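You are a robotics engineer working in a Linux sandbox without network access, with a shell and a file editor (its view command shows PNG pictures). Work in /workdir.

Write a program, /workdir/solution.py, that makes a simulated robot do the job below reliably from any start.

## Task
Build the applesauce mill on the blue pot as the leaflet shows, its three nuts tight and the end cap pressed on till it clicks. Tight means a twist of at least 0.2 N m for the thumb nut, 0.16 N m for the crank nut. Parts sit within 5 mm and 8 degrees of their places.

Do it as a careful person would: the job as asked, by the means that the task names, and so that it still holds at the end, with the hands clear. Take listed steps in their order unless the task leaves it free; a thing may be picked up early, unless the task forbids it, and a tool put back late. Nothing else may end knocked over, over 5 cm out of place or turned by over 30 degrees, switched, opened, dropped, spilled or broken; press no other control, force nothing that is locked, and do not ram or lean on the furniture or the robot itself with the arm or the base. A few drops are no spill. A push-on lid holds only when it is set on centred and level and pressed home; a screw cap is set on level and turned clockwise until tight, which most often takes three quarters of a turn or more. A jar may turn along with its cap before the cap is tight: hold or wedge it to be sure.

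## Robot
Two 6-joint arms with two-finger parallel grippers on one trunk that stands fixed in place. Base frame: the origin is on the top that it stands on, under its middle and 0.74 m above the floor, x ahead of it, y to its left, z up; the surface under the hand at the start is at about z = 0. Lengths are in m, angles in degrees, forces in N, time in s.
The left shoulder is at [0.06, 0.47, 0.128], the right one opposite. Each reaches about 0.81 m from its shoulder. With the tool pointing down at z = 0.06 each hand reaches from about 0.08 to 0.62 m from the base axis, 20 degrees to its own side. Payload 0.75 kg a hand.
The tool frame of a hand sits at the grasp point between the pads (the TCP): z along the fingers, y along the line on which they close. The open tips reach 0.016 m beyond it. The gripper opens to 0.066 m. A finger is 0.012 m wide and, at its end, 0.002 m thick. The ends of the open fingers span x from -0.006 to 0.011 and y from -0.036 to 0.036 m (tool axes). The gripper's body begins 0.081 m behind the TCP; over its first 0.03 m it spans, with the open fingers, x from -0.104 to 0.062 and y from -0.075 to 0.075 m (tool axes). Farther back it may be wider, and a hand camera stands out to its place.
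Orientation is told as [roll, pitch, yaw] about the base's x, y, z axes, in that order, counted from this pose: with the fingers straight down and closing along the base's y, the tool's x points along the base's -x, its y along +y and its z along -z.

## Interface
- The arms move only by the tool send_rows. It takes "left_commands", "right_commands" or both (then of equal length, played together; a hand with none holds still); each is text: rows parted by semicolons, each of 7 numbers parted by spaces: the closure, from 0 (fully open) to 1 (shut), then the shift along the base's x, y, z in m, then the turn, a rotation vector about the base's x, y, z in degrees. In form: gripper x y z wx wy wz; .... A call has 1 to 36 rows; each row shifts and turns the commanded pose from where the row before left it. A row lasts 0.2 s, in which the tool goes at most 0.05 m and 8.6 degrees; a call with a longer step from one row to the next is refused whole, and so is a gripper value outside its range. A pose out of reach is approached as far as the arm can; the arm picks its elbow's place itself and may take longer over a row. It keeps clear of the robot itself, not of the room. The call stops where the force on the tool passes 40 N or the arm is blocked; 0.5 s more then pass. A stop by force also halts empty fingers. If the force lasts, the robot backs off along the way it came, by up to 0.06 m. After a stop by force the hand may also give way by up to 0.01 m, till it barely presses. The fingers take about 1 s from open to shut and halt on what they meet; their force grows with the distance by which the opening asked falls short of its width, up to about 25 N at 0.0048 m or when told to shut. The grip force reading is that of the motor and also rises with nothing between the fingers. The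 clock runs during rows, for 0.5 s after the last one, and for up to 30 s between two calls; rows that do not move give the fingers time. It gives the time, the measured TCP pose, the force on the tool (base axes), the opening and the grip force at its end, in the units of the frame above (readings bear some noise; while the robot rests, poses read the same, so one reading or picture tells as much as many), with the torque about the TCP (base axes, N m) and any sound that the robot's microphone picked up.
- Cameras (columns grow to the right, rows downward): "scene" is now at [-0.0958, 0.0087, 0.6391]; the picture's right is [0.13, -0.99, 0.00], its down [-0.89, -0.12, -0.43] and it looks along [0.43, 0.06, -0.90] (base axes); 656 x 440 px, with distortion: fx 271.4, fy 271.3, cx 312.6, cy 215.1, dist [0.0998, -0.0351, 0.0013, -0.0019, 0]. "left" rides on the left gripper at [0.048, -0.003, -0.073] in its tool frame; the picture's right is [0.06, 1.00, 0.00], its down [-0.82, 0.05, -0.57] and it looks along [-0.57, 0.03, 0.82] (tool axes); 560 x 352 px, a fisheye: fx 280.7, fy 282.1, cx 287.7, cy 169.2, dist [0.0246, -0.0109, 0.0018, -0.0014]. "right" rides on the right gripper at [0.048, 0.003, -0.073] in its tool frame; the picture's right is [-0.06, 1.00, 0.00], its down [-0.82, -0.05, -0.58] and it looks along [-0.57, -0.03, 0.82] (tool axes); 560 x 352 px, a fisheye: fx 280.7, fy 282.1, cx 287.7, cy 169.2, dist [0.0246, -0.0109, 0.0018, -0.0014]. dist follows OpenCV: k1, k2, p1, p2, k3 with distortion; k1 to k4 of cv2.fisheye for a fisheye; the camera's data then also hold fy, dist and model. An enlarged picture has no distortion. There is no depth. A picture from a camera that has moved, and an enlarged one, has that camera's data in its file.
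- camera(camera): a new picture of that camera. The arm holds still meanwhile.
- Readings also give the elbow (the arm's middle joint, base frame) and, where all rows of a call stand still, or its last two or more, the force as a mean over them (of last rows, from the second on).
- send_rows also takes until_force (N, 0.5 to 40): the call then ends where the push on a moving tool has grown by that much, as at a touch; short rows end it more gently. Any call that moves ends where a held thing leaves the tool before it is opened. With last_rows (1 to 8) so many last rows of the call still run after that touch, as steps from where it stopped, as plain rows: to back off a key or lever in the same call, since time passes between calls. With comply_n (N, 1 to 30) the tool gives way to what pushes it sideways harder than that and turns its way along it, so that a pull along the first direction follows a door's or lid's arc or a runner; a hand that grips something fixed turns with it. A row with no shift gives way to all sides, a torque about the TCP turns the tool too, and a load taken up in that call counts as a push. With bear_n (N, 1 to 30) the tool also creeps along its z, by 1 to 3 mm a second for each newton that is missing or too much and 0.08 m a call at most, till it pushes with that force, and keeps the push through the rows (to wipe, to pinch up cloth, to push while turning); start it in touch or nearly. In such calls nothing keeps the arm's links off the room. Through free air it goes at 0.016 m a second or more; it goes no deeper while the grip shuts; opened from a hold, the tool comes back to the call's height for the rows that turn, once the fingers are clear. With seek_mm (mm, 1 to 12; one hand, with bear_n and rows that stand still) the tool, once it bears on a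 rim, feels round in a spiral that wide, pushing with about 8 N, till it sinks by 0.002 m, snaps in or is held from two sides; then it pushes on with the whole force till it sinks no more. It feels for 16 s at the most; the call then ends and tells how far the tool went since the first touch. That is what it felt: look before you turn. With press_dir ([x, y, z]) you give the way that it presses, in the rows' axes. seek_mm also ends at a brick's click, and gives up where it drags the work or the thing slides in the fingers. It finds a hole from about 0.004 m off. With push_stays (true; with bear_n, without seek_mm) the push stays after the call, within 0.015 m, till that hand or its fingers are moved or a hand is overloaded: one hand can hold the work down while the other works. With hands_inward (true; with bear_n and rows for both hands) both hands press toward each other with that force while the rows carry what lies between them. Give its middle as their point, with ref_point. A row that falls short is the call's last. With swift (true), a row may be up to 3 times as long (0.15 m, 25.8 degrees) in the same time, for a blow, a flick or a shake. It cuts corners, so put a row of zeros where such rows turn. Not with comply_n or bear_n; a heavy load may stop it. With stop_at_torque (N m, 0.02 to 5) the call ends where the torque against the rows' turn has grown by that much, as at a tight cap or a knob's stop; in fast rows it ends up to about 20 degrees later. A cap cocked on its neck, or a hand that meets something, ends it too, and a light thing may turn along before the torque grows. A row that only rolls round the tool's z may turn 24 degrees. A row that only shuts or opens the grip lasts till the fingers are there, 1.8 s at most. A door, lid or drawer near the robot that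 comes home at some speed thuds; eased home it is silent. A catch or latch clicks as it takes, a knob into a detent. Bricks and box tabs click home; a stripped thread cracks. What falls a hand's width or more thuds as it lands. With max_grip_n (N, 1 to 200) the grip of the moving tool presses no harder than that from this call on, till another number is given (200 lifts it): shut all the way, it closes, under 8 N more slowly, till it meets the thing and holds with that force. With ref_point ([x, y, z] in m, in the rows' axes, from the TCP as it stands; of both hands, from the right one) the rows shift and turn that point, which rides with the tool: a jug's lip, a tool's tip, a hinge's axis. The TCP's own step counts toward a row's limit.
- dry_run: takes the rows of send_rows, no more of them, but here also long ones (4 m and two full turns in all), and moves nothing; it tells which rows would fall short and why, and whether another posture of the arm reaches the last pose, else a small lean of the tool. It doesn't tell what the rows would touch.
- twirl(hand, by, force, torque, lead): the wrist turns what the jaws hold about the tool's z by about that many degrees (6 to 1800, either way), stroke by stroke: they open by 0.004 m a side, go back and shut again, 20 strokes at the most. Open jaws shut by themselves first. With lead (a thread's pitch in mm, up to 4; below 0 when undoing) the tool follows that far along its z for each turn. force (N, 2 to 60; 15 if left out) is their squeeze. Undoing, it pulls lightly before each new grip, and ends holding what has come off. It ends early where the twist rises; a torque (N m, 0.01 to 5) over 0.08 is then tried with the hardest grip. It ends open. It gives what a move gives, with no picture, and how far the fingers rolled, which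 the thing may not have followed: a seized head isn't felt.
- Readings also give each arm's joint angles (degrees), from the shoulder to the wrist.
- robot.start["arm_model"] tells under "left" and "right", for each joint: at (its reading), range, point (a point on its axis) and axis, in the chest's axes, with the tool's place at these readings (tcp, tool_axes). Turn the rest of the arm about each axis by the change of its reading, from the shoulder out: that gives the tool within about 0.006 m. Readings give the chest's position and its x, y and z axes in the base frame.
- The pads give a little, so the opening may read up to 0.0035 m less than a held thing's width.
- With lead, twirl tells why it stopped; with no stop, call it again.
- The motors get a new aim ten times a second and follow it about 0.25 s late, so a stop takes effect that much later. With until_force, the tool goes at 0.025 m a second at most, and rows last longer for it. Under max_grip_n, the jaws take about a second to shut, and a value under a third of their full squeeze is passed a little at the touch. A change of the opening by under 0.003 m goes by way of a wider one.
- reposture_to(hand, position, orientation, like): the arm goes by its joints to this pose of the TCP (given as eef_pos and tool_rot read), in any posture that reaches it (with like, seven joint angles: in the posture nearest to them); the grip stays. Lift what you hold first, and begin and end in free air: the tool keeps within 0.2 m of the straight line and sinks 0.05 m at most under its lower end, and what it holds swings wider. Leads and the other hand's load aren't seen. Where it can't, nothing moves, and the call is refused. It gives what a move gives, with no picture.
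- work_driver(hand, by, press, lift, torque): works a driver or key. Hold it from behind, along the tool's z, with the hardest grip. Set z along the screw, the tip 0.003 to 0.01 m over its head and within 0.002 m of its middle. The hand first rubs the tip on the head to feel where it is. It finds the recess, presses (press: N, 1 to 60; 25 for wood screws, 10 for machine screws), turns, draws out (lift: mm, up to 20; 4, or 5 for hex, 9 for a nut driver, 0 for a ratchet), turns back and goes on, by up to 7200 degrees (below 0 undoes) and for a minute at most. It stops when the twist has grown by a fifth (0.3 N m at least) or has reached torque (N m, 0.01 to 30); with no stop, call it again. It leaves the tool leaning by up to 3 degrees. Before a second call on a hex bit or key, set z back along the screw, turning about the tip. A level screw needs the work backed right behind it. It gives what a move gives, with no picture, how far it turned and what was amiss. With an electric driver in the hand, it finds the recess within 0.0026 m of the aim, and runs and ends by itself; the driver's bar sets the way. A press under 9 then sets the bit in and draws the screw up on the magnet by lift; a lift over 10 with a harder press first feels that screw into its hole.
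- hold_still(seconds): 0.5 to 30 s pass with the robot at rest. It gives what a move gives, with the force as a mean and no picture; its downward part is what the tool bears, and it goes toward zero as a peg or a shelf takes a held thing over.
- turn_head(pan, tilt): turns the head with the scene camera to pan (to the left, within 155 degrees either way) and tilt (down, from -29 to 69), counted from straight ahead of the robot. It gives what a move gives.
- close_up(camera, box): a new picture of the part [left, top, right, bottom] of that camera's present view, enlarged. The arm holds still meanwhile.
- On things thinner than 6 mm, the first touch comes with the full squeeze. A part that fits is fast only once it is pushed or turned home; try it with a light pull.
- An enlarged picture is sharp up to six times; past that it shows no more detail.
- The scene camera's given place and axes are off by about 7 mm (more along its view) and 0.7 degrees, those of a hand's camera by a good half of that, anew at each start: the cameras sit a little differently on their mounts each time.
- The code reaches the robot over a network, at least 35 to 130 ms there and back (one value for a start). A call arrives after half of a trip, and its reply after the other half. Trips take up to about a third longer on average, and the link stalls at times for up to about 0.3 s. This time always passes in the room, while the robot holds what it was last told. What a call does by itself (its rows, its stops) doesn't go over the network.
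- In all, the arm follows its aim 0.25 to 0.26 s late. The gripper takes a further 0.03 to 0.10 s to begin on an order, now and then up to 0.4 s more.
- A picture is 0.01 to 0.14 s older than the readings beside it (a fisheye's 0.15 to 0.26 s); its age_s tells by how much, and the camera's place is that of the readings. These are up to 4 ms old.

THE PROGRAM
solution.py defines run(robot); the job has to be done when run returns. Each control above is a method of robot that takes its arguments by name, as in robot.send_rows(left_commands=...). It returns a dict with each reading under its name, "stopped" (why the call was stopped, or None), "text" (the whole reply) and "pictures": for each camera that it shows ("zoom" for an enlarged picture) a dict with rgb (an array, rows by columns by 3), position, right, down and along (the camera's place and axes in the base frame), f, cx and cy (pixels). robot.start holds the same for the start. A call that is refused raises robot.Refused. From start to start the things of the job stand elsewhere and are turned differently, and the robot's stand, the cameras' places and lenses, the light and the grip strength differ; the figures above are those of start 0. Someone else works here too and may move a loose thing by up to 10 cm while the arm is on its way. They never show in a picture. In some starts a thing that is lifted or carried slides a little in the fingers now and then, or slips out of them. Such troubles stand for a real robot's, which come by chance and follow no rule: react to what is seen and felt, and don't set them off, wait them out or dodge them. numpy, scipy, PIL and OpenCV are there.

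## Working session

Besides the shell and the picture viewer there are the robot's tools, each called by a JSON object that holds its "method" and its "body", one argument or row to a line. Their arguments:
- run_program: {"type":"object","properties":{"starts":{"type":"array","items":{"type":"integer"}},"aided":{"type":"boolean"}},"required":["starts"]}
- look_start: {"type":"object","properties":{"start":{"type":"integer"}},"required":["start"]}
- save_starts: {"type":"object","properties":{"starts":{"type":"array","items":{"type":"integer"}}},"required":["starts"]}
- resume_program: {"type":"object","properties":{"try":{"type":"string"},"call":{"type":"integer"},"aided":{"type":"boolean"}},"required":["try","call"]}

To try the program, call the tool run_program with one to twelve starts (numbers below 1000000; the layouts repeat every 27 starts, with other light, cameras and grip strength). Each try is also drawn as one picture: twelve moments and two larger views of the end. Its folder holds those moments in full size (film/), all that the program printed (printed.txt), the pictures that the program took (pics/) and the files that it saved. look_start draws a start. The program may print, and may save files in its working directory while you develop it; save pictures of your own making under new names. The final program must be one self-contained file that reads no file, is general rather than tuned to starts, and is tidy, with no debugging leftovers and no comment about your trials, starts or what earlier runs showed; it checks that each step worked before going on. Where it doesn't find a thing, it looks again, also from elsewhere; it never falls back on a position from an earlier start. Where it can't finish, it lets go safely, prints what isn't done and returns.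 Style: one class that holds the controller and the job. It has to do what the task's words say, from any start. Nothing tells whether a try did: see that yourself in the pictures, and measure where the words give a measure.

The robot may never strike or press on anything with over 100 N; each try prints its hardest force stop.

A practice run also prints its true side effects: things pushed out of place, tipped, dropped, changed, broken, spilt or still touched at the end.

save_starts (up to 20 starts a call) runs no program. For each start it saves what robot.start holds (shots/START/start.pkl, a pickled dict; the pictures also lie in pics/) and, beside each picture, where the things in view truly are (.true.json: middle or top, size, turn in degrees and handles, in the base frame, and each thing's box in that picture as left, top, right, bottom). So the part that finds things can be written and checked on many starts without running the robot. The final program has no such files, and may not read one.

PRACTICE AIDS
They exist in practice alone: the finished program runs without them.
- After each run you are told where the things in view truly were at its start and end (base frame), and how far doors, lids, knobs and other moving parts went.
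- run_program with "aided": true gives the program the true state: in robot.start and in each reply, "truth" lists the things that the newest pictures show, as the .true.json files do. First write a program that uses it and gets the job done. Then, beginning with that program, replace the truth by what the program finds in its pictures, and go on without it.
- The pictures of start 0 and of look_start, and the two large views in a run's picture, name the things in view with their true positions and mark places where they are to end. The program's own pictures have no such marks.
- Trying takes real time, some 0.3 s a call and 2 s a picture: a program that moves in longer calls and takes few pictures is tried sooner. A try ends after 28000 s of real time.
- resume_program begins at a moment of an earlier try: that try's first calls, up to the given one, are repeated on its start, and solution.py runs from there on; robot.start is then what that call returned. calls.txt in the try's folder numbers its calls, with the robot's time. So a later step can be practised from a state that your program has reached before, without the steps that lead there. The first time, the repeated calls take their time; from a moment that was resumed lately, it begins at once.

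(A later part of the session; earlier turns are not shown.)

```bash
cd /workdir && cat src/00_head.py src/10_filter.py
```

```text
"""Builds the applesauce mill on the blue pot, step by step as its leaflet shows.

Every part has a small solid model. The models' outlines are fitted to the edges in the pictures, and one Kalman filter
joins these fits into the poses of the parts, of the cameras and of the hands, whose joint errors it learns on the way.
Models are given in mm, everything else in m; angles are in degrees unless a name says otherwise.
"""
import itertools
from collections import namedtuple

import cv2
import numpy as np
from numpy.linalg import inv, norm
from scipy.spatial import ConvexHull, KDTree
from scipy.spatial.transform import Rotation

MM = 0.001

# base: the part that it goes on; seat: its place there; entry: the height over the seat where it may first touch;
# period: the turn after which it looks the same, 0 if round; pads: the heights to grip it at; width: its width there.
Part = namedtuple('Part', 'base seat entry period pads width')
Mishap = RuntimeError


def pose(turn=(0, 0, 0), at=(0, 0, 0)):
    """A rigid transform from a rotation vector and a position."""
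    result = np.eye(4)
    result[:3, :3] = cv2.Rodrigues(np.radians(np.asarray(turn, float)))[0]
    result[:3, 3] = at
    return result


def shift(x=0.0, y=0.0, z=0.0):
    return pose(at=(x, y, z))


def spin(angle):
    return pose((0, 0, angle))


def twist(x):
    """The transform for a small step of three lengths and three angles in radians."""
    return pose(np.degrees(x[3:]), x[:3])


def untwist(T):
    return np.r_[T[:3, 3], Rotation.from_matrix(T[:3, :3]).as_rotvec()]


def step_between(a, b):
    """The shift and the turn, both in the base's axes, that lead from pose a to pose b."""
    return np.r_[b[:3, 3] - a[:3, 3], Rotation.from_matrix(b[:3, :3] @ a[:3, :3].T).as_rotvec(degrees=True)]


def stepped(T, step):
    result = pose(step[3:]) @ T
    result[:3, 3] = T[:3, 3] + step[:3]
    return result


def adjoint(T):
    R = T[:3, :3]
    return np.block([[R, np.cross(np.eye(3), T[:3, 3]) @ R], [np.zeros((3, 3)), R]])


def moved(T, points):
    return np.asarray(points) @ T[:3, :3].T + T[:3, 3]


def unit(v):
    return v / (norm(v, axis=-1, keepdims=True) + 1e-12)


def bearing(v):
    return np.degrees(np.arctan2(v[1], v[0]))


def lean(T):
    return np.degrees(np.arccos(np.clip(T[2, 2], -1, 1)))


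def wrapped(angle, period=360):
    return (angle + period / 2) % period - period / 2


def spread(mm, degrees):
    """The covariance of a pose from its standard deviations, each one number or three."""
    return np.diag(np.r_[np.ones(3) * mm * MM, np.radians(np.ones(3) * degrees)] ** 2)


def lathe(*profile, x=0):
    """A turned solid from its (radius, height) corners, listed anticlockwise."""
    return 'lathe', np.array(profile, float) * MM, np.array([x * MM, 0, 0])


def wire(points):
    """Edges without a body."""
    return 'wire', np.array(points, float) * MM, None


def hull(points):
    """A convex body without edges."""
    points = np.array(points, float) * MM
    return 'hull', points, np.unique(ConvexHull(points).equations.round(7), axis=0)


def block(x0, x1, y, z0, z1):
    return hull(list(itertools.product((x0, x1), (-y, y), (z0, z1))))


def ring(radius, z, x=0):
    a = np.linspace(0, 2 * np.pi, 33)
    return wire(np.c_[x + radius * np.cos(a), radius * np.sin(a), z + 0 * a])


def bore(radius, depth, x=0):
    """The edges of a hole through a plate."""
    upper = ring(radius, depth, x)
    return [upper, ('wire', upper[1], (x * MM, radius * MM, depth * MM))]


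def oblong(x0, x1, y, z):
    return wire([(x0, -y, z), (x1, -y, z), (x1, y, z), (x0, y, z), (x0, -y, z)])


def box(x0, x1, y, z0, z1):
    posts = [wire([(x, side, z0), (x, side, z1)]) for x in (x0, x1) for side in (-y, y)]
    return [block(x0, x1, y, z0, z1), oblong(x0, x1, y, z0), oblong(x0, x1, y, z1), *posts]


def pot_handle(s):
    legs = [wire([(s * 78, y, 64), (s * 93, y, 64)]) for y in (-26.9, -19.1, 19.1, 26.9)]
    bow = [wire([(s * x, -16, 64), (s * x, 16, 64)]) for x in (96.2, 104)]
    return [*legs, *bow, block(s * 78, s * 104, 26, 60, 64)]


def bowl_lug(s):
    stud = lathe((0, 80), (2.8, 80), (2.8, 100), (2.2, 101), (0, 101), x=s * 90)
    edge = wire([(s * 78, -16, 80), (s * 104, -16, 80), (s * 104, 16, 80), (s * 78, 16, 80)])
    return [block(s * 77, s * 104, 16, 76.5, 80), block(s * 77, s * 81, 16, 79, 80.6), edge, stud]


def paddle_blade(s):
    a = np.radians(np.r_[0, np.linspace(0, 90, 13), 90])
    r = np.r_[14.3, [45.2] * 13, 14.3]
    edge = np.c_[s * r * np.cos(a), s * r * np.sin(a), 2.9 + 16.8 * a / a[-1]]
    slices = [np.vstack([edge[i:i + 4], edge[[i, i + 3]] * (0.3, 0.3, 1)]) for i in (1, 4, 7, 10)]
    return [wire(edge), *[hull(np.vstack([p - (0, 0, 0.8), p - (0, 0, 2.5)])) for p in slices]]


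def board():
    return [wire([(0, 210, 2), (153, 210, 265), (153, -210, 265), (0, -210, 2), (0, 210, 2)]),
            hull([(x, y, z) for x, z in ((1, 0), (154, 265), (193, 0)) for y in (-209, 209)])]


def arm_base():
    return [lathe((0, 0), (92, 0), (92, 5), (76, 6), (72, 75), (48, 76), (48, 150), (0, 150))]


def finger(s, opening):
    def placed(points):
        return [(x, s * (opening / MM / 2 + y), z) for x, y, z in points]

    edge = [(16.6, 20, -25), (8.6, 1.6, 16), (8.6, -0.1, 16), (-1.4, -0.1, 16), (-20, 5.1, -35)]
    tip = edge + [(-1.4, 1.6, 16), (-17, 20, -25), (18.5, 5.1, -35)]
    root = [(x, y, z) for x in (-21, 20) for y, z in ((5, -35), (21, -25), (33, -38), (33, -81), (8, -81))]
    return [wire(placed(edge)), hull(placed(tip)), hull(placed(root))]


class MillBuilder:
    """The controller and the job."""

    SHAPES = {
        'pot': [lathe((0, 0), (74, 0), (77, 3.2), (77, 79.7), (73.5, 79.7), (0, 5)),
                *pot_handle(1), *pot_handle(-1)],
        'collar': [lathe((53.7, 0), (71, 0), (71, 6.3), (82.1, 6.3), (82.1, 17.8), (53.7, 17.8))],
        'bowl': [lathe((41.1, 0), (53.4, 0), (53.4, 18), (60, 18), (60, 20.2), (54.8, 20.2), (78, 77), (79.3, 77),
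                       (79.3, 80), (75, 80), (49.3, 13), (49.3, 4), (41.1, 4)), *bowl_lug(1), *bowl_lug(-1)],
        'sieve': [lathe((0, 0), (47.5, 0), (47.5, 2.4), (9.9, 2.4), (9.9, 21.7), (6.1, 21.7), (4.4, 19.6), (4.4, 4),
                        (0, 4))],
        'holder': box(-28, 28, 28, 0, 20),
        'left base': arm_base(),
        'right base': arm_base(),
        'mast': [lathe((0, 0), (55, 0), (55, 45), (42, 45), (42, 95), (0, 95)),
                 hull([(x - 0.25 * z, y, 95 + z) for x in (-18, 18) for y in (-18, 18) for z in (0, 480)])],
        'leaflet': board(),
        'other leaflet': board(),
        'spindle': [lathe((0, 0), (2.5, 0), (4, 1.5), (4, 15), (0, 15)), *box(-5.5, 5.5, 5.5, 15, 35.8),
                    lathe((0, 36), (5, 36), (5, 89.3), (0, 89.3)), *box(-3.4, 3.4, 3.4, 89.3, 96.3),
                    lathe((0, 97.3), (2.8, 97.3), (2.8, 107.8), (1.9, 109), (0, 109))],
        'paddle': [lathe((0, 0), (14.3, 0), (14.3, 39.9), (0, 39.9)), oblong(-6, 6, 6, 40.01), *paddle_blade(1),
                   *paddle_blade(-1)],
        'spring': [lathe((6.9, 1), (8.55, 1), (8.55, 21.8), (6.9, 21.8))],
        'washer': [lathe((5.7, 0), (13, 0), (13, 6.5), (12.5, 7), (6.4, 7), (5.7, 6))],
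        'bar': [*box(-104, 104, 16, 0, 10), *bore(3.6, 10, 90), *bore(3.6, 10, -90), *bore(8.3, 10)],
        'first thumb nut': [lathe((3.3, 0), (12.4, 0), (12.15, 14), (3.3, 14))],
        'second thumb nut': [lathe((3.3, 0), (12.4, 0), (12.15, 14), (3.3, 14))],
        'bush': [lathe((5.3, 0), (7.9, 0), (7.9, 9.5), (13, 9.5), (13, 17.5), (12.6, 18), (6.1, 18), (5.3, 17.2))],
        'crank': [lathe((0, 0), (11, 0), (11, 9.1), (0, 9.1)), oblong(-3.7, 3.7, 3.7, 9.11), block(8, 53, 7.7, 0, 9.2),
                  *[wire([(8, y, z), (52, y, z)]) for y in (-7.7, 7.7) for z in (0, 9.1)],
                  lathe((0, 0), (11, 0), (11, 8.8), (4, 8.8), (4, 47.9), (2, 50), (0, 50), x=60)],
        'crank nut': [lathe((3.2, 0), (13.2, 0), (13.1, 15), (3.2, 15))],
        'grip': [lathe((4.6, 0), (11.3, 0), (11.3, 8.8), (13.5, 19.8), (13.5, 28), (11, 31), (5.4, 31), (4.6, 30.3))],
        'cap': [lathe((0, 0), (9, 0), (9, 12.9), (6, 15.1), (4, 15.8), (0, 16)), ring(9.05, 8.6)],
    }
    # The leaflet's steps, in their order.
    PARTS = {
        'collar': Part('pot', (0, 0, 73.5), 6, 0, (12,), 28.6),
        'bowl': Part('collar', (0, 0, 0), 18, 180, (55,), 3),
        'sieve': Part('bowl', (0, 0, 4), 10, 0, (11,), 19.8),
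        'spindle': Part('sieve', (0, 0, 6), 16, 90, (72, 84), 10),
        'paddle': Part('spindle', (0, 0, -2), 111, 180, (30,), 28.6),
        'spring': Part('spindle', (0, 0, 38), 71, 0, (13,), 18),
        'washer': Part('spindle', (0, 0, 61), 48, 0, (5,), 26),
        'bar': Part('bowl', (0, 0, 80), 39, 180, (5.5,), 32),
        'first thumb nut': Part('bowl', (90, 0, 90), 11, 0, (7,), 24.5),
        'second thumb nut': Part('bowl', (-90, 0, 90), 11, 0, (7,), 24.5),
        'bush': Part('spindle', (0, 0, 70.5), 39, 0, (13,), 26),
        'crank': Part('spindle', (0, 0, 89.3), 20, 360, (5.5,), 15.6),
        'crank nut': Part('spindle', (0, 0, 98.6), 11, 0, (8,), 26.2),
        'grip': Part('crank', (60, 0, 9), 41, 0, (23,), 27),
        'cap': Part('crank', (60, 0, 41), 9, 0, (7,), 18),
    }
    TORQUES = {'first thumb nut': 0.2, 'second thumb nut': 0.2, 'crank nut': 0.16}
    # What is looked for, the plainest things first.
    SOUGHT = ('leaflet', 'other leaflet', 'bowl', 'pot', 'collar', 'sieve', 'bar', 'paddle', 'holder', 'first thumb nut',
              'second thumb nut', 'washer', 'bush', 'crank nut', 'grip', 'cap', 'crank', 'spring')
    # Log lightness against the picture, log red over green and log blue over green; then how much each may vary.
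    COLOURS = {
        ('paddle', 'first thumb nut', 'second thumb nut', 'cap'): ((-0.3, 0.85, -0.08), (0.6, 0.25, 0.15)),
        ('washer',): ((-0.5, 0.24, -0.9), (0.7, 0.15, 0.25)),
        ('collar', 'bar', 'crank nut'): ((-0.65, -0.06, 0.08), (0.45, 0.12, 0.15)),
        ('bush', 'leaflet', 'other leaflet'): ((0.55, 0, 0), (0.35, 0.12, 0.15)),
        ('grip', 'holder'): ((0, 0.22, -0.28), (0.4, 0.14, 0.17)),
        ('pot', 'bowl', 'sieve', 'spindle', 'spring', 'crank'): ((0, 0.05, -0.05), (0.5, 0.15, 0.2)),
    }
    # The gripper's rail, its camera, its motor and the housing on its far side.
    GRIPPER = [block(-24, 22, 76, -112, -81), block(42, 64, 11, -92, -72), block(-28, 28, 28, -225, -112),
               block(-106, -24, 24, -145, -90)]
    HANDS = ('left', 'right')
    UPPER_ARM, FOREARM, WRIST = 0.30594, 0.3, 0.1997
    JOINT_RANGE = np.array([(-165, 165), (-45, 76), (14, 160), (-150, 150), (15, 123), (-168, 168)])
    WIDEST = 0.066
    DOWN = pose((0, 180, 0))
    PAD = np.array([0.002, 0, 0.012])
    TABLE = np.array([(-0.03, -0.56), (0.72, 0.56)])
    MAP, CELL, MAP_CORNER = (330, 500), 0.004, np.array([-0.4, -1.0])

    # About how far each joint's aim has to lead before friction lets the joint follow.
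    PLAY = np.array([0.17, 0.7, 0.4, 0.12, 0.15, 0.1])

    def __init__(self, robot):
        start = robot.start
        self.robot, self.random = robot, np.random.default_rng(0)
        self.parent, self.local, self.slot, self.errors, self.cov = {}, {}, {}, {}, np.zeros((0, 0))
        self.lens = {word + ' camera': picture for word, picture in start['pictures'].items()}
        self.shoulder = {h: np.add(start['chest position'], start['arm_model'][h]['point'][1]) for h in self.HANDS}
        self.read = {h: self.reading(start, h) for h in self.HANDS}
        self.aim = {h: self.posture(h, self.read[h]) for h in self.HANDS}
        self.droop = {h: np.zeros(6) for h in self.HANDS}
        self.closure = {h: 0.0 for h in self.HANDS}
        self.opening = {h: start[h + '_opening'] for h in self.HANDS}
        self.joints = {h: start[h + '_joint angles'] for h in self.HANDS}
        self.given_mount = {h: inv(self.read[h]) @ self.given_pose(start['pictures'][h]) for h in self.HANDS}
        self.skins = {name: self.skin(shape, 0.003) for name, shape in self.SHAPES.items()}
        self.body = self.skin(self.GRIPPER, 0.012)
        self.finger = self.skin(finger(1, 0), 0.006)
        self.unknown = np.zeros(self.MAP, np.float32)
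        self.add_frame('mast', None, np.eye(4), spread(0, 0))
        for hand in self.HANDS:
            self.add_frame(hand + ' base', None, shift(*self.shoulder[hand][:2]), spread(0, 0))
            self.errors[hand + ' arm'] = np.zeros(9)
            self.add_frame(hand + ' arm', None, self.read[hand], np.diag(np.radians([1.5] * 6 + [0.5] * 3) ** 2))
            self.add_frame(hand, hand + ' arm', np.eye(4), spread(0.8, 0.2))
            self.add_frame(hand + ' camera', hand, self.given_mount[hand], spread(5, 0.4))

    # ---- Kinematics. A posture is six angles: swivel, shoulder, elbow, forearm roll, wrist bend and tool roll. ----

    def links(self, hand, posture):
        """The frames at the shoulder, the elbow, the wrist and the tool."""
        swivel, shoulder, elbow, roll, bend, tool_roll = posture
        frames = [pose((0, 0, swivel), self.shoulder[hand]) @ pose((0, shoulder, 0))]
        frames.append(frames[0] @ pose((0, elbow, 0), (0, 0, self.UPPER_ARM)))
        frames.append(frames[1] @ pose((0, 0, roll), (0, 0, self.FOREARM)) @ pose((0, bend, 0)))
        frames.append(frames[2] @ pose((0, 0, tool_roll), (0, 0, self.WRIST)))
        return frames

    def posture(self, hand, tool):
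        """The elbow-up posture for a tool pose; out of reach, its elbow is straight."""
        a, b = self.UPPER_ARM, self.FOREARM
        wrist = tool[:3, 3] - self.WRIST * tool[:3, 2] - self.shoulder[hand]
        elbow = np.arccos(np.clip((wrist @ wrist - a * a - b * b) / (2 * a * b), -1, 1))
        shoulder = np.arccos(wrist[2] / norm(wrist)) - np.arctan2(b * np.sin(elbow), a + b * np.cos(elbow))
        shoulder, elbow = np.degrees([shoulder, elbow])
        rest = inv(spin(bearing(wrist)) @ pose((0, shoulder + elbow, 0))) @ tool
        return np.array([bearing(wrist), shoulder, elbow, bearing(rest[:2, 2]), lean(rest), bearing(rest[2, :2] * (-1, 1))])

    def joint_room(self, posture):
        """How far each joint is from the nearer end of its range."""
        return np.minimum(posture - self.JOINT_RANGE[:, 0], self.JOINT_RANGE[:, 1] - posture)

    def true_tool(self, hand, read, errors):
        """The tool's pose for a read one, given six joint offsets and three sags in radians."""
        posture = self.posture(hand, read)
        sag = np.sin(np.radians(np.cumsum(posture[[1, 2, 4]]))) * errors[6:]
        return self.links(hand, posture + np.degrees(errors[:6] + [0, sag[0], sag[1], 0, sag[2], 0]))[3]

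    def as_read(self, hand, tool):
        """What the robot would read with the hand truly at this pose."""
        goal, read = tool @ inv(self.local[hand]), tool
        for _ in range(4):
            read = self.links(hand, self.posture(hand, read))[3]
            read = read @ inv(self.true_tool(hand, read, self.errors[hand + ' arm'])) @ goal
        return read

    # ---- The filter: a tree of frames, each with an uncertain pose in its parent. None is the base frame. ----

    def add_frame(self, name, parent, local, covariance):
        """Adds a frame, or forgets all that was known of it."""
        if name not in self.slot:
            self.slot[name] = slice(len(self.cov), len(self.cov) + len(covariance))
            self.cov = np.pad(self.cov, (0, len(covariance)))
        slot = self.slot[name]
        self.parent[name], self.local[name] = parent, local
        self.cov[slot, :] = self.cov[:, slot] = 0
        self.cov[slot, slot] = covariance

    def chain(self, name):
        return [name] + self.chain(self.parent[name]) if name else []

    def where(self, name, within=None):
        result = np.eye(4)
        for frame in self.chain(name):
            result = self.local[frame] @ result
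        return inv(self.where(within)) @ result if within else result

    def sensitivity(self, name, within):
        """How a frame's pose within another one changes with the state, in its own axes."""
        result, here = np.zeros((6, len(self.cov))), inv(self.where(name))
        for sign, start in ((1, name), (-1, within)):
            for frame in self.chain(start):
                effect = sign * adjoint(here @ self.where(frame))
                if frame in self.errors:
                    hand, back = frame.split()[0], inv(self.local[frame])
                    nudged = [self.true_tool(hand, self.read[hand], self.errors[frame] + e) for e in 1e-5 * np.eye(9)]
                    effect = effect @ np.array([untwist(back @ T) / 1e-5 for T in nudged]).T
                result[:, self.slot[frame]] += effect
        return result

    def doubt(self, name, within):
        J = self.sensitivity(name, within)
        return J @ self.cov @ J.T + spread(0.02, 0.02)

    def learn(self, name, within, information, pull):
        """Takes in a measurement of one frame within another, given in information form."""
        J = self.sensitivity(name, within)
        gain = self.cov @ J.T @ inv(np.eye(6) + information @ J @ self.cov @ J.T)
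        change = gain @ pull
        self.cov = self.cov - gain @ information @ J @ self.cov
        self.cov = (self.cov + self.cov.T) / 2
        for frame in self.local:
            if frame in self.errors:
                hand = frame.split()[0]
                self.errors[frame] = self.errors[frame] + change[self.slot[frame]]
                self.local[frame] = self.true_tool(hand, self.read[hand], self.errors[frame])
            else:
                self.local[frame] = self.local[frame] @ twist(change[self.slot[frame]])

    def assume(self, name, within, expected, covariance):
        information = inv(covariance)
        self.learn(name, within, information, information @ untwist(inv(self.where(name, within)) @ expected))

    def loosen(self, name, covariance, pivot=np.eye(4)):
        """Allows for an unknown motion about a pivot, which is given in the frame itself."""
        self.cov[self.slot[name], self.slot[name]] += adjoint(pivot) @ covariance @ adjoint(pivot).T

    def attach(self, name, parent):
        """From now on the frame moves with another parent."""
        change = np.eye(len(self.cov))
        change[self.slot[name]] = self.sensitivity(name, parent)
        self.local[name], self.parent[name] = self.where(name, parent), parent
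        self.cov = change @ self.cov @ change.T

    def track(self, hand, read):
        """Follows a new reading. The hand's small error beyond the joint model fades as the arm moves on."""
        step = step_between(self.read[hand], read)
        kept = np.exp(-(norm(step[:3]) + 0.003 * norm(step[3:]) + 0.002) / 0.2)
        slot = self.slot[hand]
        self.cov[slot, :] *= kept
        self.cov[:, slot] *= kept
        self.cov[slot, slot] += (1 - kept ** 2) * spread(0.8, 0.2)
        self.local[hand] = twist(kept * untwist(self.local[hand]))
        self.read[hand] = read
        self.local[hand + ' arm'] = self.true_tool(hand, read, self.errors[hand + ' arm'])
```

```bash
cd /workdir && cat src/60_job.py
```

```text
    # ---- Handling ----

    def travel(self, hand, goal):
        self.follow(hand, self.route(hand, goal), rest=4)

    def park(self, hand):
        side = np.sign(self.shoulder[hand][1])
        goal = self.tool_at(self.shoulder[hand] + (0.2, 0.12 * side, 0.13), 31 * side)
        if norm(step_between(self.where(hand), goal)[:3]) > 0.05:
            self.travel(hand, goal)

    def other(self, hand):
        return self.HANDS[hand == 'left']

    def use(self, hand):
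        self.park(self.other(hand))

    def open_to(self, hand, opening):
        self.closure[hand] = max(0.0, 1 - opening / self.WIDEST)

    def learn_mount(self, hand):
        """The fingers show how the camera sits on the hand."""
        corners = list(itertools.product((-0.025, 0.025), (-0.042, 0.042), (0, 0.02)))
        return self.measure(self.take(hand + ' camera', moved(self.where(hand), corners)), hand)

    def settle(self, hand, goal, tolerance, tries=3):
        for _ in range(tries):
            if norm(step_between(self.where(hand), goal)[:3] * (1, 1, 0.7)) < tolerance:
                break
            self.follow(hand, self.line(self.where(hand), goal, 0.01), rest=1)

    def near(self, name, distance):
        """The thing and the things round it, the large ones first."""
        names = [n for n in self.things() if n in ('pot', 'holder', *self.PARTS) and norm((self.where(n) - self.where(name))[:2, 3]) < distance]
        return sorted(names, key=lambda n: -len(self.skins[n]))

    def drawn_up(self, hand, tool, height):
        """The tool drawn up by a height, within the plane between its fingers."""
        way = (0, 0, 1) - tool[2, 1] * tool[:3, 1]
        return self.raised(hand, shift(*way * height / way[2]) @ tool)

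    def headroom(self, name, grasp):
        """How far the open fingers have to rise from a grasp to be clear of the part."""
        top = {'bowl': 0.08, 'crank': 0.01}.get(name, self.skins[name][:, 2].max())
        return top + 0.012 - moved(grasp, self.PAD)[2]

    def pick(self, hand, name, grasp):
        camera, clear = hand + ' camera', self.headroom(name, grasp)

        def over(height):
            return self.drawn_up(hand, self.where(name) @ grasp, height)

        self.use(hand)
        self.open_to(hand, self.WIDEST)
        self.travel(hand, self.raised(hand, over(clear + 0.01) @ shift(z=-0.05)))
        if not self.look(camera, name, 0.04, self.near(name, 0.12))[name]:
            raise Mishap(f'the {name} is not where it was')
        self.open_to(hand, self.gap(name))
        self.follow(hand, self.line(self.where(hand), over(clear + 0.003), 0.015), rest=3)
        if not self.look(camera, name)[name]:
            raise Mishap(f'the {name} is not where it was')
        self.settle(hand, over(clear - 0.003), 0.003, 2)
        self.settle(hand, over(0.002), 0.001, 1)
        self.settle(hand, over(0), 0.001)
        self.closure[hand] = 1.0
        self.send(hand, [])
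        self.attach(name, hand)
        self.loosen(name, spread((0.7, 1.5, 0.7), (2, 2, 2 if self.PARTS[name].period else 0)), grasp @ shift(*self.PAD))
        self.follow(hand, self.line(self.where(hand), shift(z=0.028) @ self.where(hand), 0.007), rest=3)
        if not self.look(camera, name)[name]:
            raise Mishap(f'the {name} is not in the fingers')

    def release(self, hand, name, parent):
        rise = self.headroom(name, self.where(hand, name)) + 0.02
        self.open_to(hand, self.gap(name))
        self.attach(name, parent)
        self.send(hand, [], rest=1)
        self.follow(hand, self.line(self.where(hand), self.drawn_up(hand, self.where(hand), rise), 0.01), rest=3)

    def mill(self):
        return [name for name in ('pot', *self.PARTS) if name in self.local and 'pot' in self.chain(name)]

    def unsettle(self):
        """Work on the mill shifts its parts within their play."""
        self.loosen('pot', spread((1, 1, 0), (0, 0, 0.5)))
        for name in self.mill()[1:]:
            part, T = self.PARTS[name], self.local[name]
            play = {'collar': 1, 'bowl': 0.8, 'sieve': 0.7, 'spring': 1.2}.get(name, 0.3)
            turn = {'bowl': 2, 'spindle': 5, 'paddle': 2.5, 'bar': 0.3, 'crank': 2.5}.get(name, 0.1)
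            tilt = {'spindle': 0.4 if 'bush' in self.mill() else 1.2, 'washer': 2, 'crank': 1.5}.get(name, 0.2)
            kept = np.array([name in ('collar', 'bowl', 'sieve')] * 2 + [name in self.TORQUES])
            rest = pose((0, 0, bearing(T[:, 0])), np.where(kept, T[:3, 3], np.multiply(part.seat, MM)))
            if name == 'spindle':
                rest[:3, :3] = T[:3, :3]
            self.add_frame(name, part.base, rest, spread((play, play, 1 if kept[2] else 0.3), (tilt, tilt, turn)))

    def carrying(self, hand, name, height):
        """The tool's pose that puts the held part at a height in mm over its seat."""
        return self.where('seat') @ shift(z=height * MM) @ self.where(hand, name)

    def offset(self, name):
        """Where the part is, counted from its seat: three lengths in mm and three angles."""
        return step_between(np.eye(4), self.where(name, 'seat')) / (MM, MM, MM, 1, 1, 1)

    def landmarks(self):
        """The parts of the mill whose edges are plain enough to steer by, the large ones first."""
        names = set(self.mill()) - {'spring', 'sieve' if 'paddle' in self.mill() else None}
        return sorted(names, key=lambda n: -len(self.skins[n]))

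    def watch(self, hand, name, margin):
        if self.parent[name] == hand:
            self.loosen(name, self.leeway(name) * 0.003)
        return self.look(hand + ' camera', name, margin, self.landmarks())

    def view_share(self, hand, tool, points):
        """The share of these points that the hand's camera would see from a pose, past the fingers and their load."""
        camera, points = hand + ' camera', moved(self.where(hand) @ inv(tool), points)
        pixels = self.project(self.lens[camera], moved(inv(self.where(camera)), points))
        others = [name for name in (*self.HANDS, *self.things()) if hand not in self.chain(name)]
        return (self.inside(self.lens[camera], pixels) & self.in_sight(points, camera, others)).mean()

    def vantage(self, hand, name, height, thrift):
        """The pose near the one over the seat in which the part hides least of what it is to go on."""
        part, relief, load = self.PARTS[name], self.relief(), self.load(hand)
        points = self.skins[part.base]
        points = points[(points[:, 2] > points[:, 2].max() - 0.012) & (norm((points - np.multiply(part.seat, MM))[:, :2], axis=1) < 0.1)]
        points = moved(self.where(part.base), self.random.choice(points, 150)) + self.random.normal(0, 0.002, (150, 3))
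        over, views = self.carrying(hand, name, height), []
        for distance, a in [(0, 0), *itertools.product((0.012, 0.022, 0.04, 0.06), range(0, 360, 45))]:
            tool = self.raised(hand, shift(*spin(a + bearing(over[:, 1]))[:2, 0] * distance) @ over)
            views.append((self.view_share(hand, tool, points) - thrift * distance
                          - 0.004 * self.strain(hand, tool, self.opening[hand], 0, relief, load), tool))
        return max(views, key=lambda view: view[0])[1]

    def sight(self, hand, name):
        """Holds the part near its place and looks at both."""
        entry = self.PARTS[name].entry
        self.travel(hand, self.vantage(hand, name, entry + 30, 4))
        self.watch(hand, name, 0.08)
        self.follow(hand, self.line(self.where(hand), self.vantage(hand, name, entry + 16, 12), 0.01))
        self.look('scene camera', name, 0.04, self.landmarks())
        self.watch(hand, name, 0.045)

    def line_up(self, hand, name, height):
        """Brings the part exactly over its seat, just above a height."""
        for above in (10, 7, 5, 3.5, 2.5, 2, 2):
            self.follow(hand, self.line(self.where(hand), self.carrying(hand, name, height + above), 0.008), rest=1)
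            offset = self.offset(name)
            if above < 6 and norm(offset[:2]) + abs(offset[5]) * (name == 'bar') < 0.6:
                break

    def sink(self, hand, name, end):
        """Lowers the part toward a height over its seat, till it is there or sinks no more."""
        for stride in itertools.chain((5, 5), itertools.repeat(9)):
            height = self.offset(name)[2]
            goal = max(height - stride, end - 3)
            self.follow(hand, self.line(self.where(hand), self.carrying(hand, name, goal), 0.0046), False, rest=1)
            now = self.offset(name)[2]
            if now < end + 0.7 or now > height - 1.5:
                return

    def insert(self, hand, name, height, end):
        """Lowers the held part from a height over its seat. Where it catches, it is lifted and tried a little aside."""
        seat = self.local['seat']
        for attempt in range(12):
            if attempt % 3 == 0 and height > self.PARTS[name].entry - 3:
                self.sight(hand, name)
            size = min(attempt // 2, 3)
            turn = size * (-1) ** attempt * (0.3 if name == 'bar' else 3)
            self.local['seat'] = seat @ spin(137 * attempt) @ shift(0.6 * size * MM) @ spin(turn - 137 * attempt)
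            self.line_up(hand, name, height)
            self.sink(hand, name, end)
            self.local['seat'] = seat
            self.unsettle()
            self.watch(hand, name, 0.04)
            height = self.offset(name)[2]
            if height < end + 3.5:
                return
            self.follow(hand, self.line(self.where(hand), self.carrying(hand, name, height + 8), 0.004), False, rest=1)
        raise Mishap(f'the {name} does not go onto its seat')

    def seats(self, name):
        """The poses on its base that a part may take."""
        part = self.PARTS[name]
        seat = shift(*np.multiply(part.seat, MM))
        if name == 'bowl':
            seat = seat @ spin(self.outward('pot') + 90 - self.heading('collar'))
        elif name == 'crank':
            seat = seat @ spin(90 * round((self.heading('paddle') - self.heading('spindle')) / 90))
        step = 15 if not part.period or name == 'spindle' else 90 if name == 'paddle' else 180
        return [seat @ spin(a) for a in range(0, 360, step)]

    def heading(self, name):
        return bearing(self.where(name)[:, 0])

    def outward(self, name):
        """The bearing of a thing from the left shoulder."""
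        return bearing(self.where(name)[:3, 3] - self.shoulder['left'])

    def relay_spot(self, name):
        """A free place on the table that both hands reach, and the part's turn there."""
        relief, best = self.relief(but=[name]), []
        free = cv2.distanceTransform((relief[0] < 0).astype(np.uint8), cv2.DIST_L2, 5) * self.CELL
        tall = cv2.distanceTransform((relief[0] < 0.06).astype(np.uint8), cv2.DIST_L2, 5) * self.CELL
        for x, y, a in itertools.product(np.arange(0.08, 0.45, 0.015), np.arange(-0.2, 0.2, 0.015),
                                         range(0, self.PARTS[name].period or 1, 30)):
            place = pose((0, 0, a), (x, y, 0))
            cells = self.cells(moved(place, self.skins[name][::9]))
            reach = {hand: norm((place[:3, 3] - self.shoulder[hand])[:2]) for hand in self.HANDS}
            if free[cells].min() > 0.012:
                best.append((min(free[cells].min(), 0.04) + 0.3 * min(tall[self.cells(place[None, :3, 3])][0], 0.1)
                             - max(0, reach['left'] - 0.55) - 0.3 * max(0, reach['right'] - 0.55), len(best), place))
        return [place for _, _, place in sorted(best, reverse=True)]

    def set_down(self, hand, name, place):
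        self.travel(hand, shift(z=0.02) @ place @ self.where(hand, name))
        self.look(hand + ' camera', name)
        for z in (0.006, -0.003):
            goal = shift(z=z) @ place @ self.where(hand, name)
            self.follow(hand, self.line(self.where(hand), goal, 0.005), z > 0, rest=1)
        self.release(hand, name, None)
        T = self.where(name)
        self.add_frame(name, None, pose((0, 0, bearing(T[:, 0])), (*T[:2, 3], 0)), spread((2, 2, 0.2), (0.3, 0.3, 2)))

    def fetch(self, name):
        """Gets the part into the hand that is to fit it; gives that hand and the seat."""
        part, tilts = self.PARTS[name], (0, 15, 30, 45, 60, -15, -30)
        for relayed in (False, True):
            ends = [self.where(part.base) @ seat for seat in self.seats(name)]
            hands = self.HANDS if name in ('collar', 'bowl', 'spindle') else ['left']
            cost, hand, grasp, end = min((self.best_move(h, name, [self.where(name)], ends, (part.entry + 12) * MM,
                                                         (0,) if 'nut' in name else tilts) for h in hands), key=lambda m: m[0])
            if cost < np.inf and (relayed or len(hands) == 2 or 180 - lean(grasp) < 20):
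                self.add_frame('seat', part.base, inv(self.where(part.base)) @ end, spread(0, 0))
                self.pick(hand, name, grasp)
                return hand
            moves = []
            for place in self.relay_spot(name)[:40:4]:
                places = [place @ spin(a) for a in range(0, 360, part.period or 15)]
                onward = self.best_move('left', name, [place], ends, (part.entry + 12) * MM, (0,) if 'nut' in name else (0, 15))[0]
                moves += [(m[0] + onward, *m[1:]) for m in
                          (self.best_move(h, name, [self.where(name)], places, 0.03, tilts) for h in self.HANDS)]
            cost, hand, grasp, place = min(moves, key=lambda m: m[0])
            if cost == np.inf:
                break
            self.pick(hand, name, grasp)
            self.set_down(hand, name, place)
        raise RuntimeError(f'no hand can bring the {name} to the mill')

    def add_part(self, name):
        hand, height = self.fetch(name), self.PARTS[name].entry
        if name in ('washer', 'bush'):
            # Once they are on the spindle, these parts draw it to the middle, where the bar's hole is.
            self.insert(hand, name, height, 13)
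            self.attach('seat', 'bar' if name == 'bush' else 'bowl')
            seat, height = self.local['seat'], 10
            self.add_frame('seat', self.parent['seat'], pose((0, 0, bearing(seat[:, 0])), (0, 0, seat[2, 3])), spread(0, 0))
        self.insert(hand, name, height, 6 if name in self.TORQUES else 0)
        self.finish(hand, name)

    def finish(self, hand, name):
        self.release(hand, name, self.PARTS[name].base)
        self.loosen(name, spread(1, 1.5))
        self.watch(hand, name, 0.04)
        if name not in self.TORQUES:
            self.park(hand)
            self.look('scene camera', name, 0.05, self.landmarks())
        self.unsettle()

    # ---- Turning things about their axes, with the left hand upright ----

    def grip_on_axis(self, name, pads, roll):
        """Grips a part of the mill at a height in mm, with the last joint at an angle and the arm relaxed."""
        def over(height):
            point = moved(self.where(name), (0, 0, (pads + height) * MM))
            return self.tool_at(point, self.outward(name) - roll) @ shift(self.PAD[0])

        self.open_to('left', self.gap(name) + 0.002 + 0.006 * (name == 'crank'))
        if norm(step_between(self.where('left'), over(0))[:2]) > 0.01:
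            self.travel('left', self.raised('left', over(40)))
        else:
            self.roll('left', self.posture('left', self.as_read('left', over(0)))[5] - self.aim['left'][5], 23)
        if step_between(over(0), self.where('left'))[2] > 0.012:
            self.watch('left', name, 0.04)
            self.settle('left', over(18), 0.002)
            self.settle('left', over(6), 0.002)
        self.unsettle()
        if not self.watch('left', name, 0.03)[name]:
            raise Mishap(f'the {name} is not between the fingers')
        self.settle('left', over(0), 0.001)
        self.closure['left'] = 1.0
        self.send('left', [self.posture('left', self.read['left']) + self.droop['left']], rest=1)

    def let_go(self, name, rise=0.0):
        self.open_to('left', self.gap(name) + 0.002 + 0.006 * (name == 'crank'))
        self.send('left', [], rest=1)
        if rise:
            self.follow('left', self.line(self.where('left'), self.drawn_up('left', self.where('left'), rise), 0.01))

    def revolve(self, name, heading):
        """Turns the bar with the bowl, or the crank with the spindle, to a heading."""
        handle = 'crank nut' if name == 'crank' and 'crank nut' in self.mill() else name
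        for _ in range(4):
            angle = wrapped(heading - self.heading(name))
            if abs(angle) < 3:
                return
            self.use('left')
            roll = np.clip(angle / 2 + wrapped(self.outward(name) - self.heading(name) - angle / 2, 180), -160, 160)
            self.grip_on_axis(handle, self.PARTS[handle].pads[0] + 1, roll)
            angle = roll - np.clip(roll - angle, -160, 160)
            self.roll('left', -angle, 5)
            self.let_go(handle, 0.04)
            base = self.PARTS[name].base
            self.local[base] = self.local[base] @ spin(angle)
            self.unsettle()
            self.watch('left', name, 0.04)

    def pin_hold(self):
        """How the right hand stops the crank from turning: nearly level, under the left hand, with the pin in its fork."""
        return self.tool_at((0.054, 0, 0.03), 180, 80)

    def hold_crank(self):
        relief, axis = self.relief(but=['crank']), shift(*self.where('crank')[:3, 3])
        self.revolve('crank', min(range(0, 360, 5), key=lambda heading: self.strain(
            'right', axis @ spin(heading) @ self.pin_hold(), 0.03, 0.04, relief)))
        self.use('right')
        self.open_to('right', 0.05)
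        self.travel('right', shift(z=0.015) @ self.where('crank') @ self.pin_hold() @ shift(z=-0.05))
        for back in (0.025, 0):
            self.watch('right', 'crank', 0.05)
            self.settle('right', self.where('crank') @ self.pin_hold() @ shift(z=-back), 0.002)
        self.open_to('right', 0.011)
        self.send('right', [], rest=1)

    def free_crank(self):
        self.open_to('right', 0.04)
        self.send('right', [], rest=1)
        self.follow('right', self.line(self.where('right'), self.where('right') @ shift(z=-0.06), 0.01))

    def tighten(self, name):
        """Runs a nut down in long strokes, then turns it step by step till it is tight, with a third to spare."""
        part, goal, idle, height = self.PARTS[name], 1.35 * self.TORQUES[name], [0.05], 6
        for _ in range(16):
            self.grip_on_axis(name, 9 - 0.4 * height, -150)
            height = min(height, self.local[name][2, 3] / MM - part.seat[2] + 0.5)
            turned = np.clip(360 * (height - 1), 0, 300)
            if turned:
                idle.append(self.roll('left', turned, 18))
            torque = 0
            while turned < 300 and self.opening['left'] > (part.width - 2.5) * MM:
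                step = np.clip(45 * (goal - torque), 2, 12)
                turned, torque = turned + step, self.roll('left', step, 6) - np.median(idle)
                if torque > goal:
                    torque = np.mean([self.roll('left', 0, 1) for _ in range(3)]) - np.median(idle)
                if torque > goal:
                    return self.let_go(name, 0.04)
            height = max(height - turned / 360, 0)
            self.let_go(name)
        raise Mishap(f'the {name} does not get tight')

    def build(self, names):
        for name in names:
            self.add_part(name)
            if name == 'crank nut':
                self.hold_crank()
            if name in self.TORQUES:
                self.tighten(name)
            if name == 'second thumb nut':
                self.revolve('bar', self.heading('bar') + wrapped(self.heading('pot') - self.heading('bar'), 180))
            if name == 'crank nut':
                self.free_crank()
            if name in ('crank nut', 'cap'):
                inward = self.outward('bar') + 180
                self.revolve('crank', inward + wrapped(self.heading('bar') - inward, 180))
```

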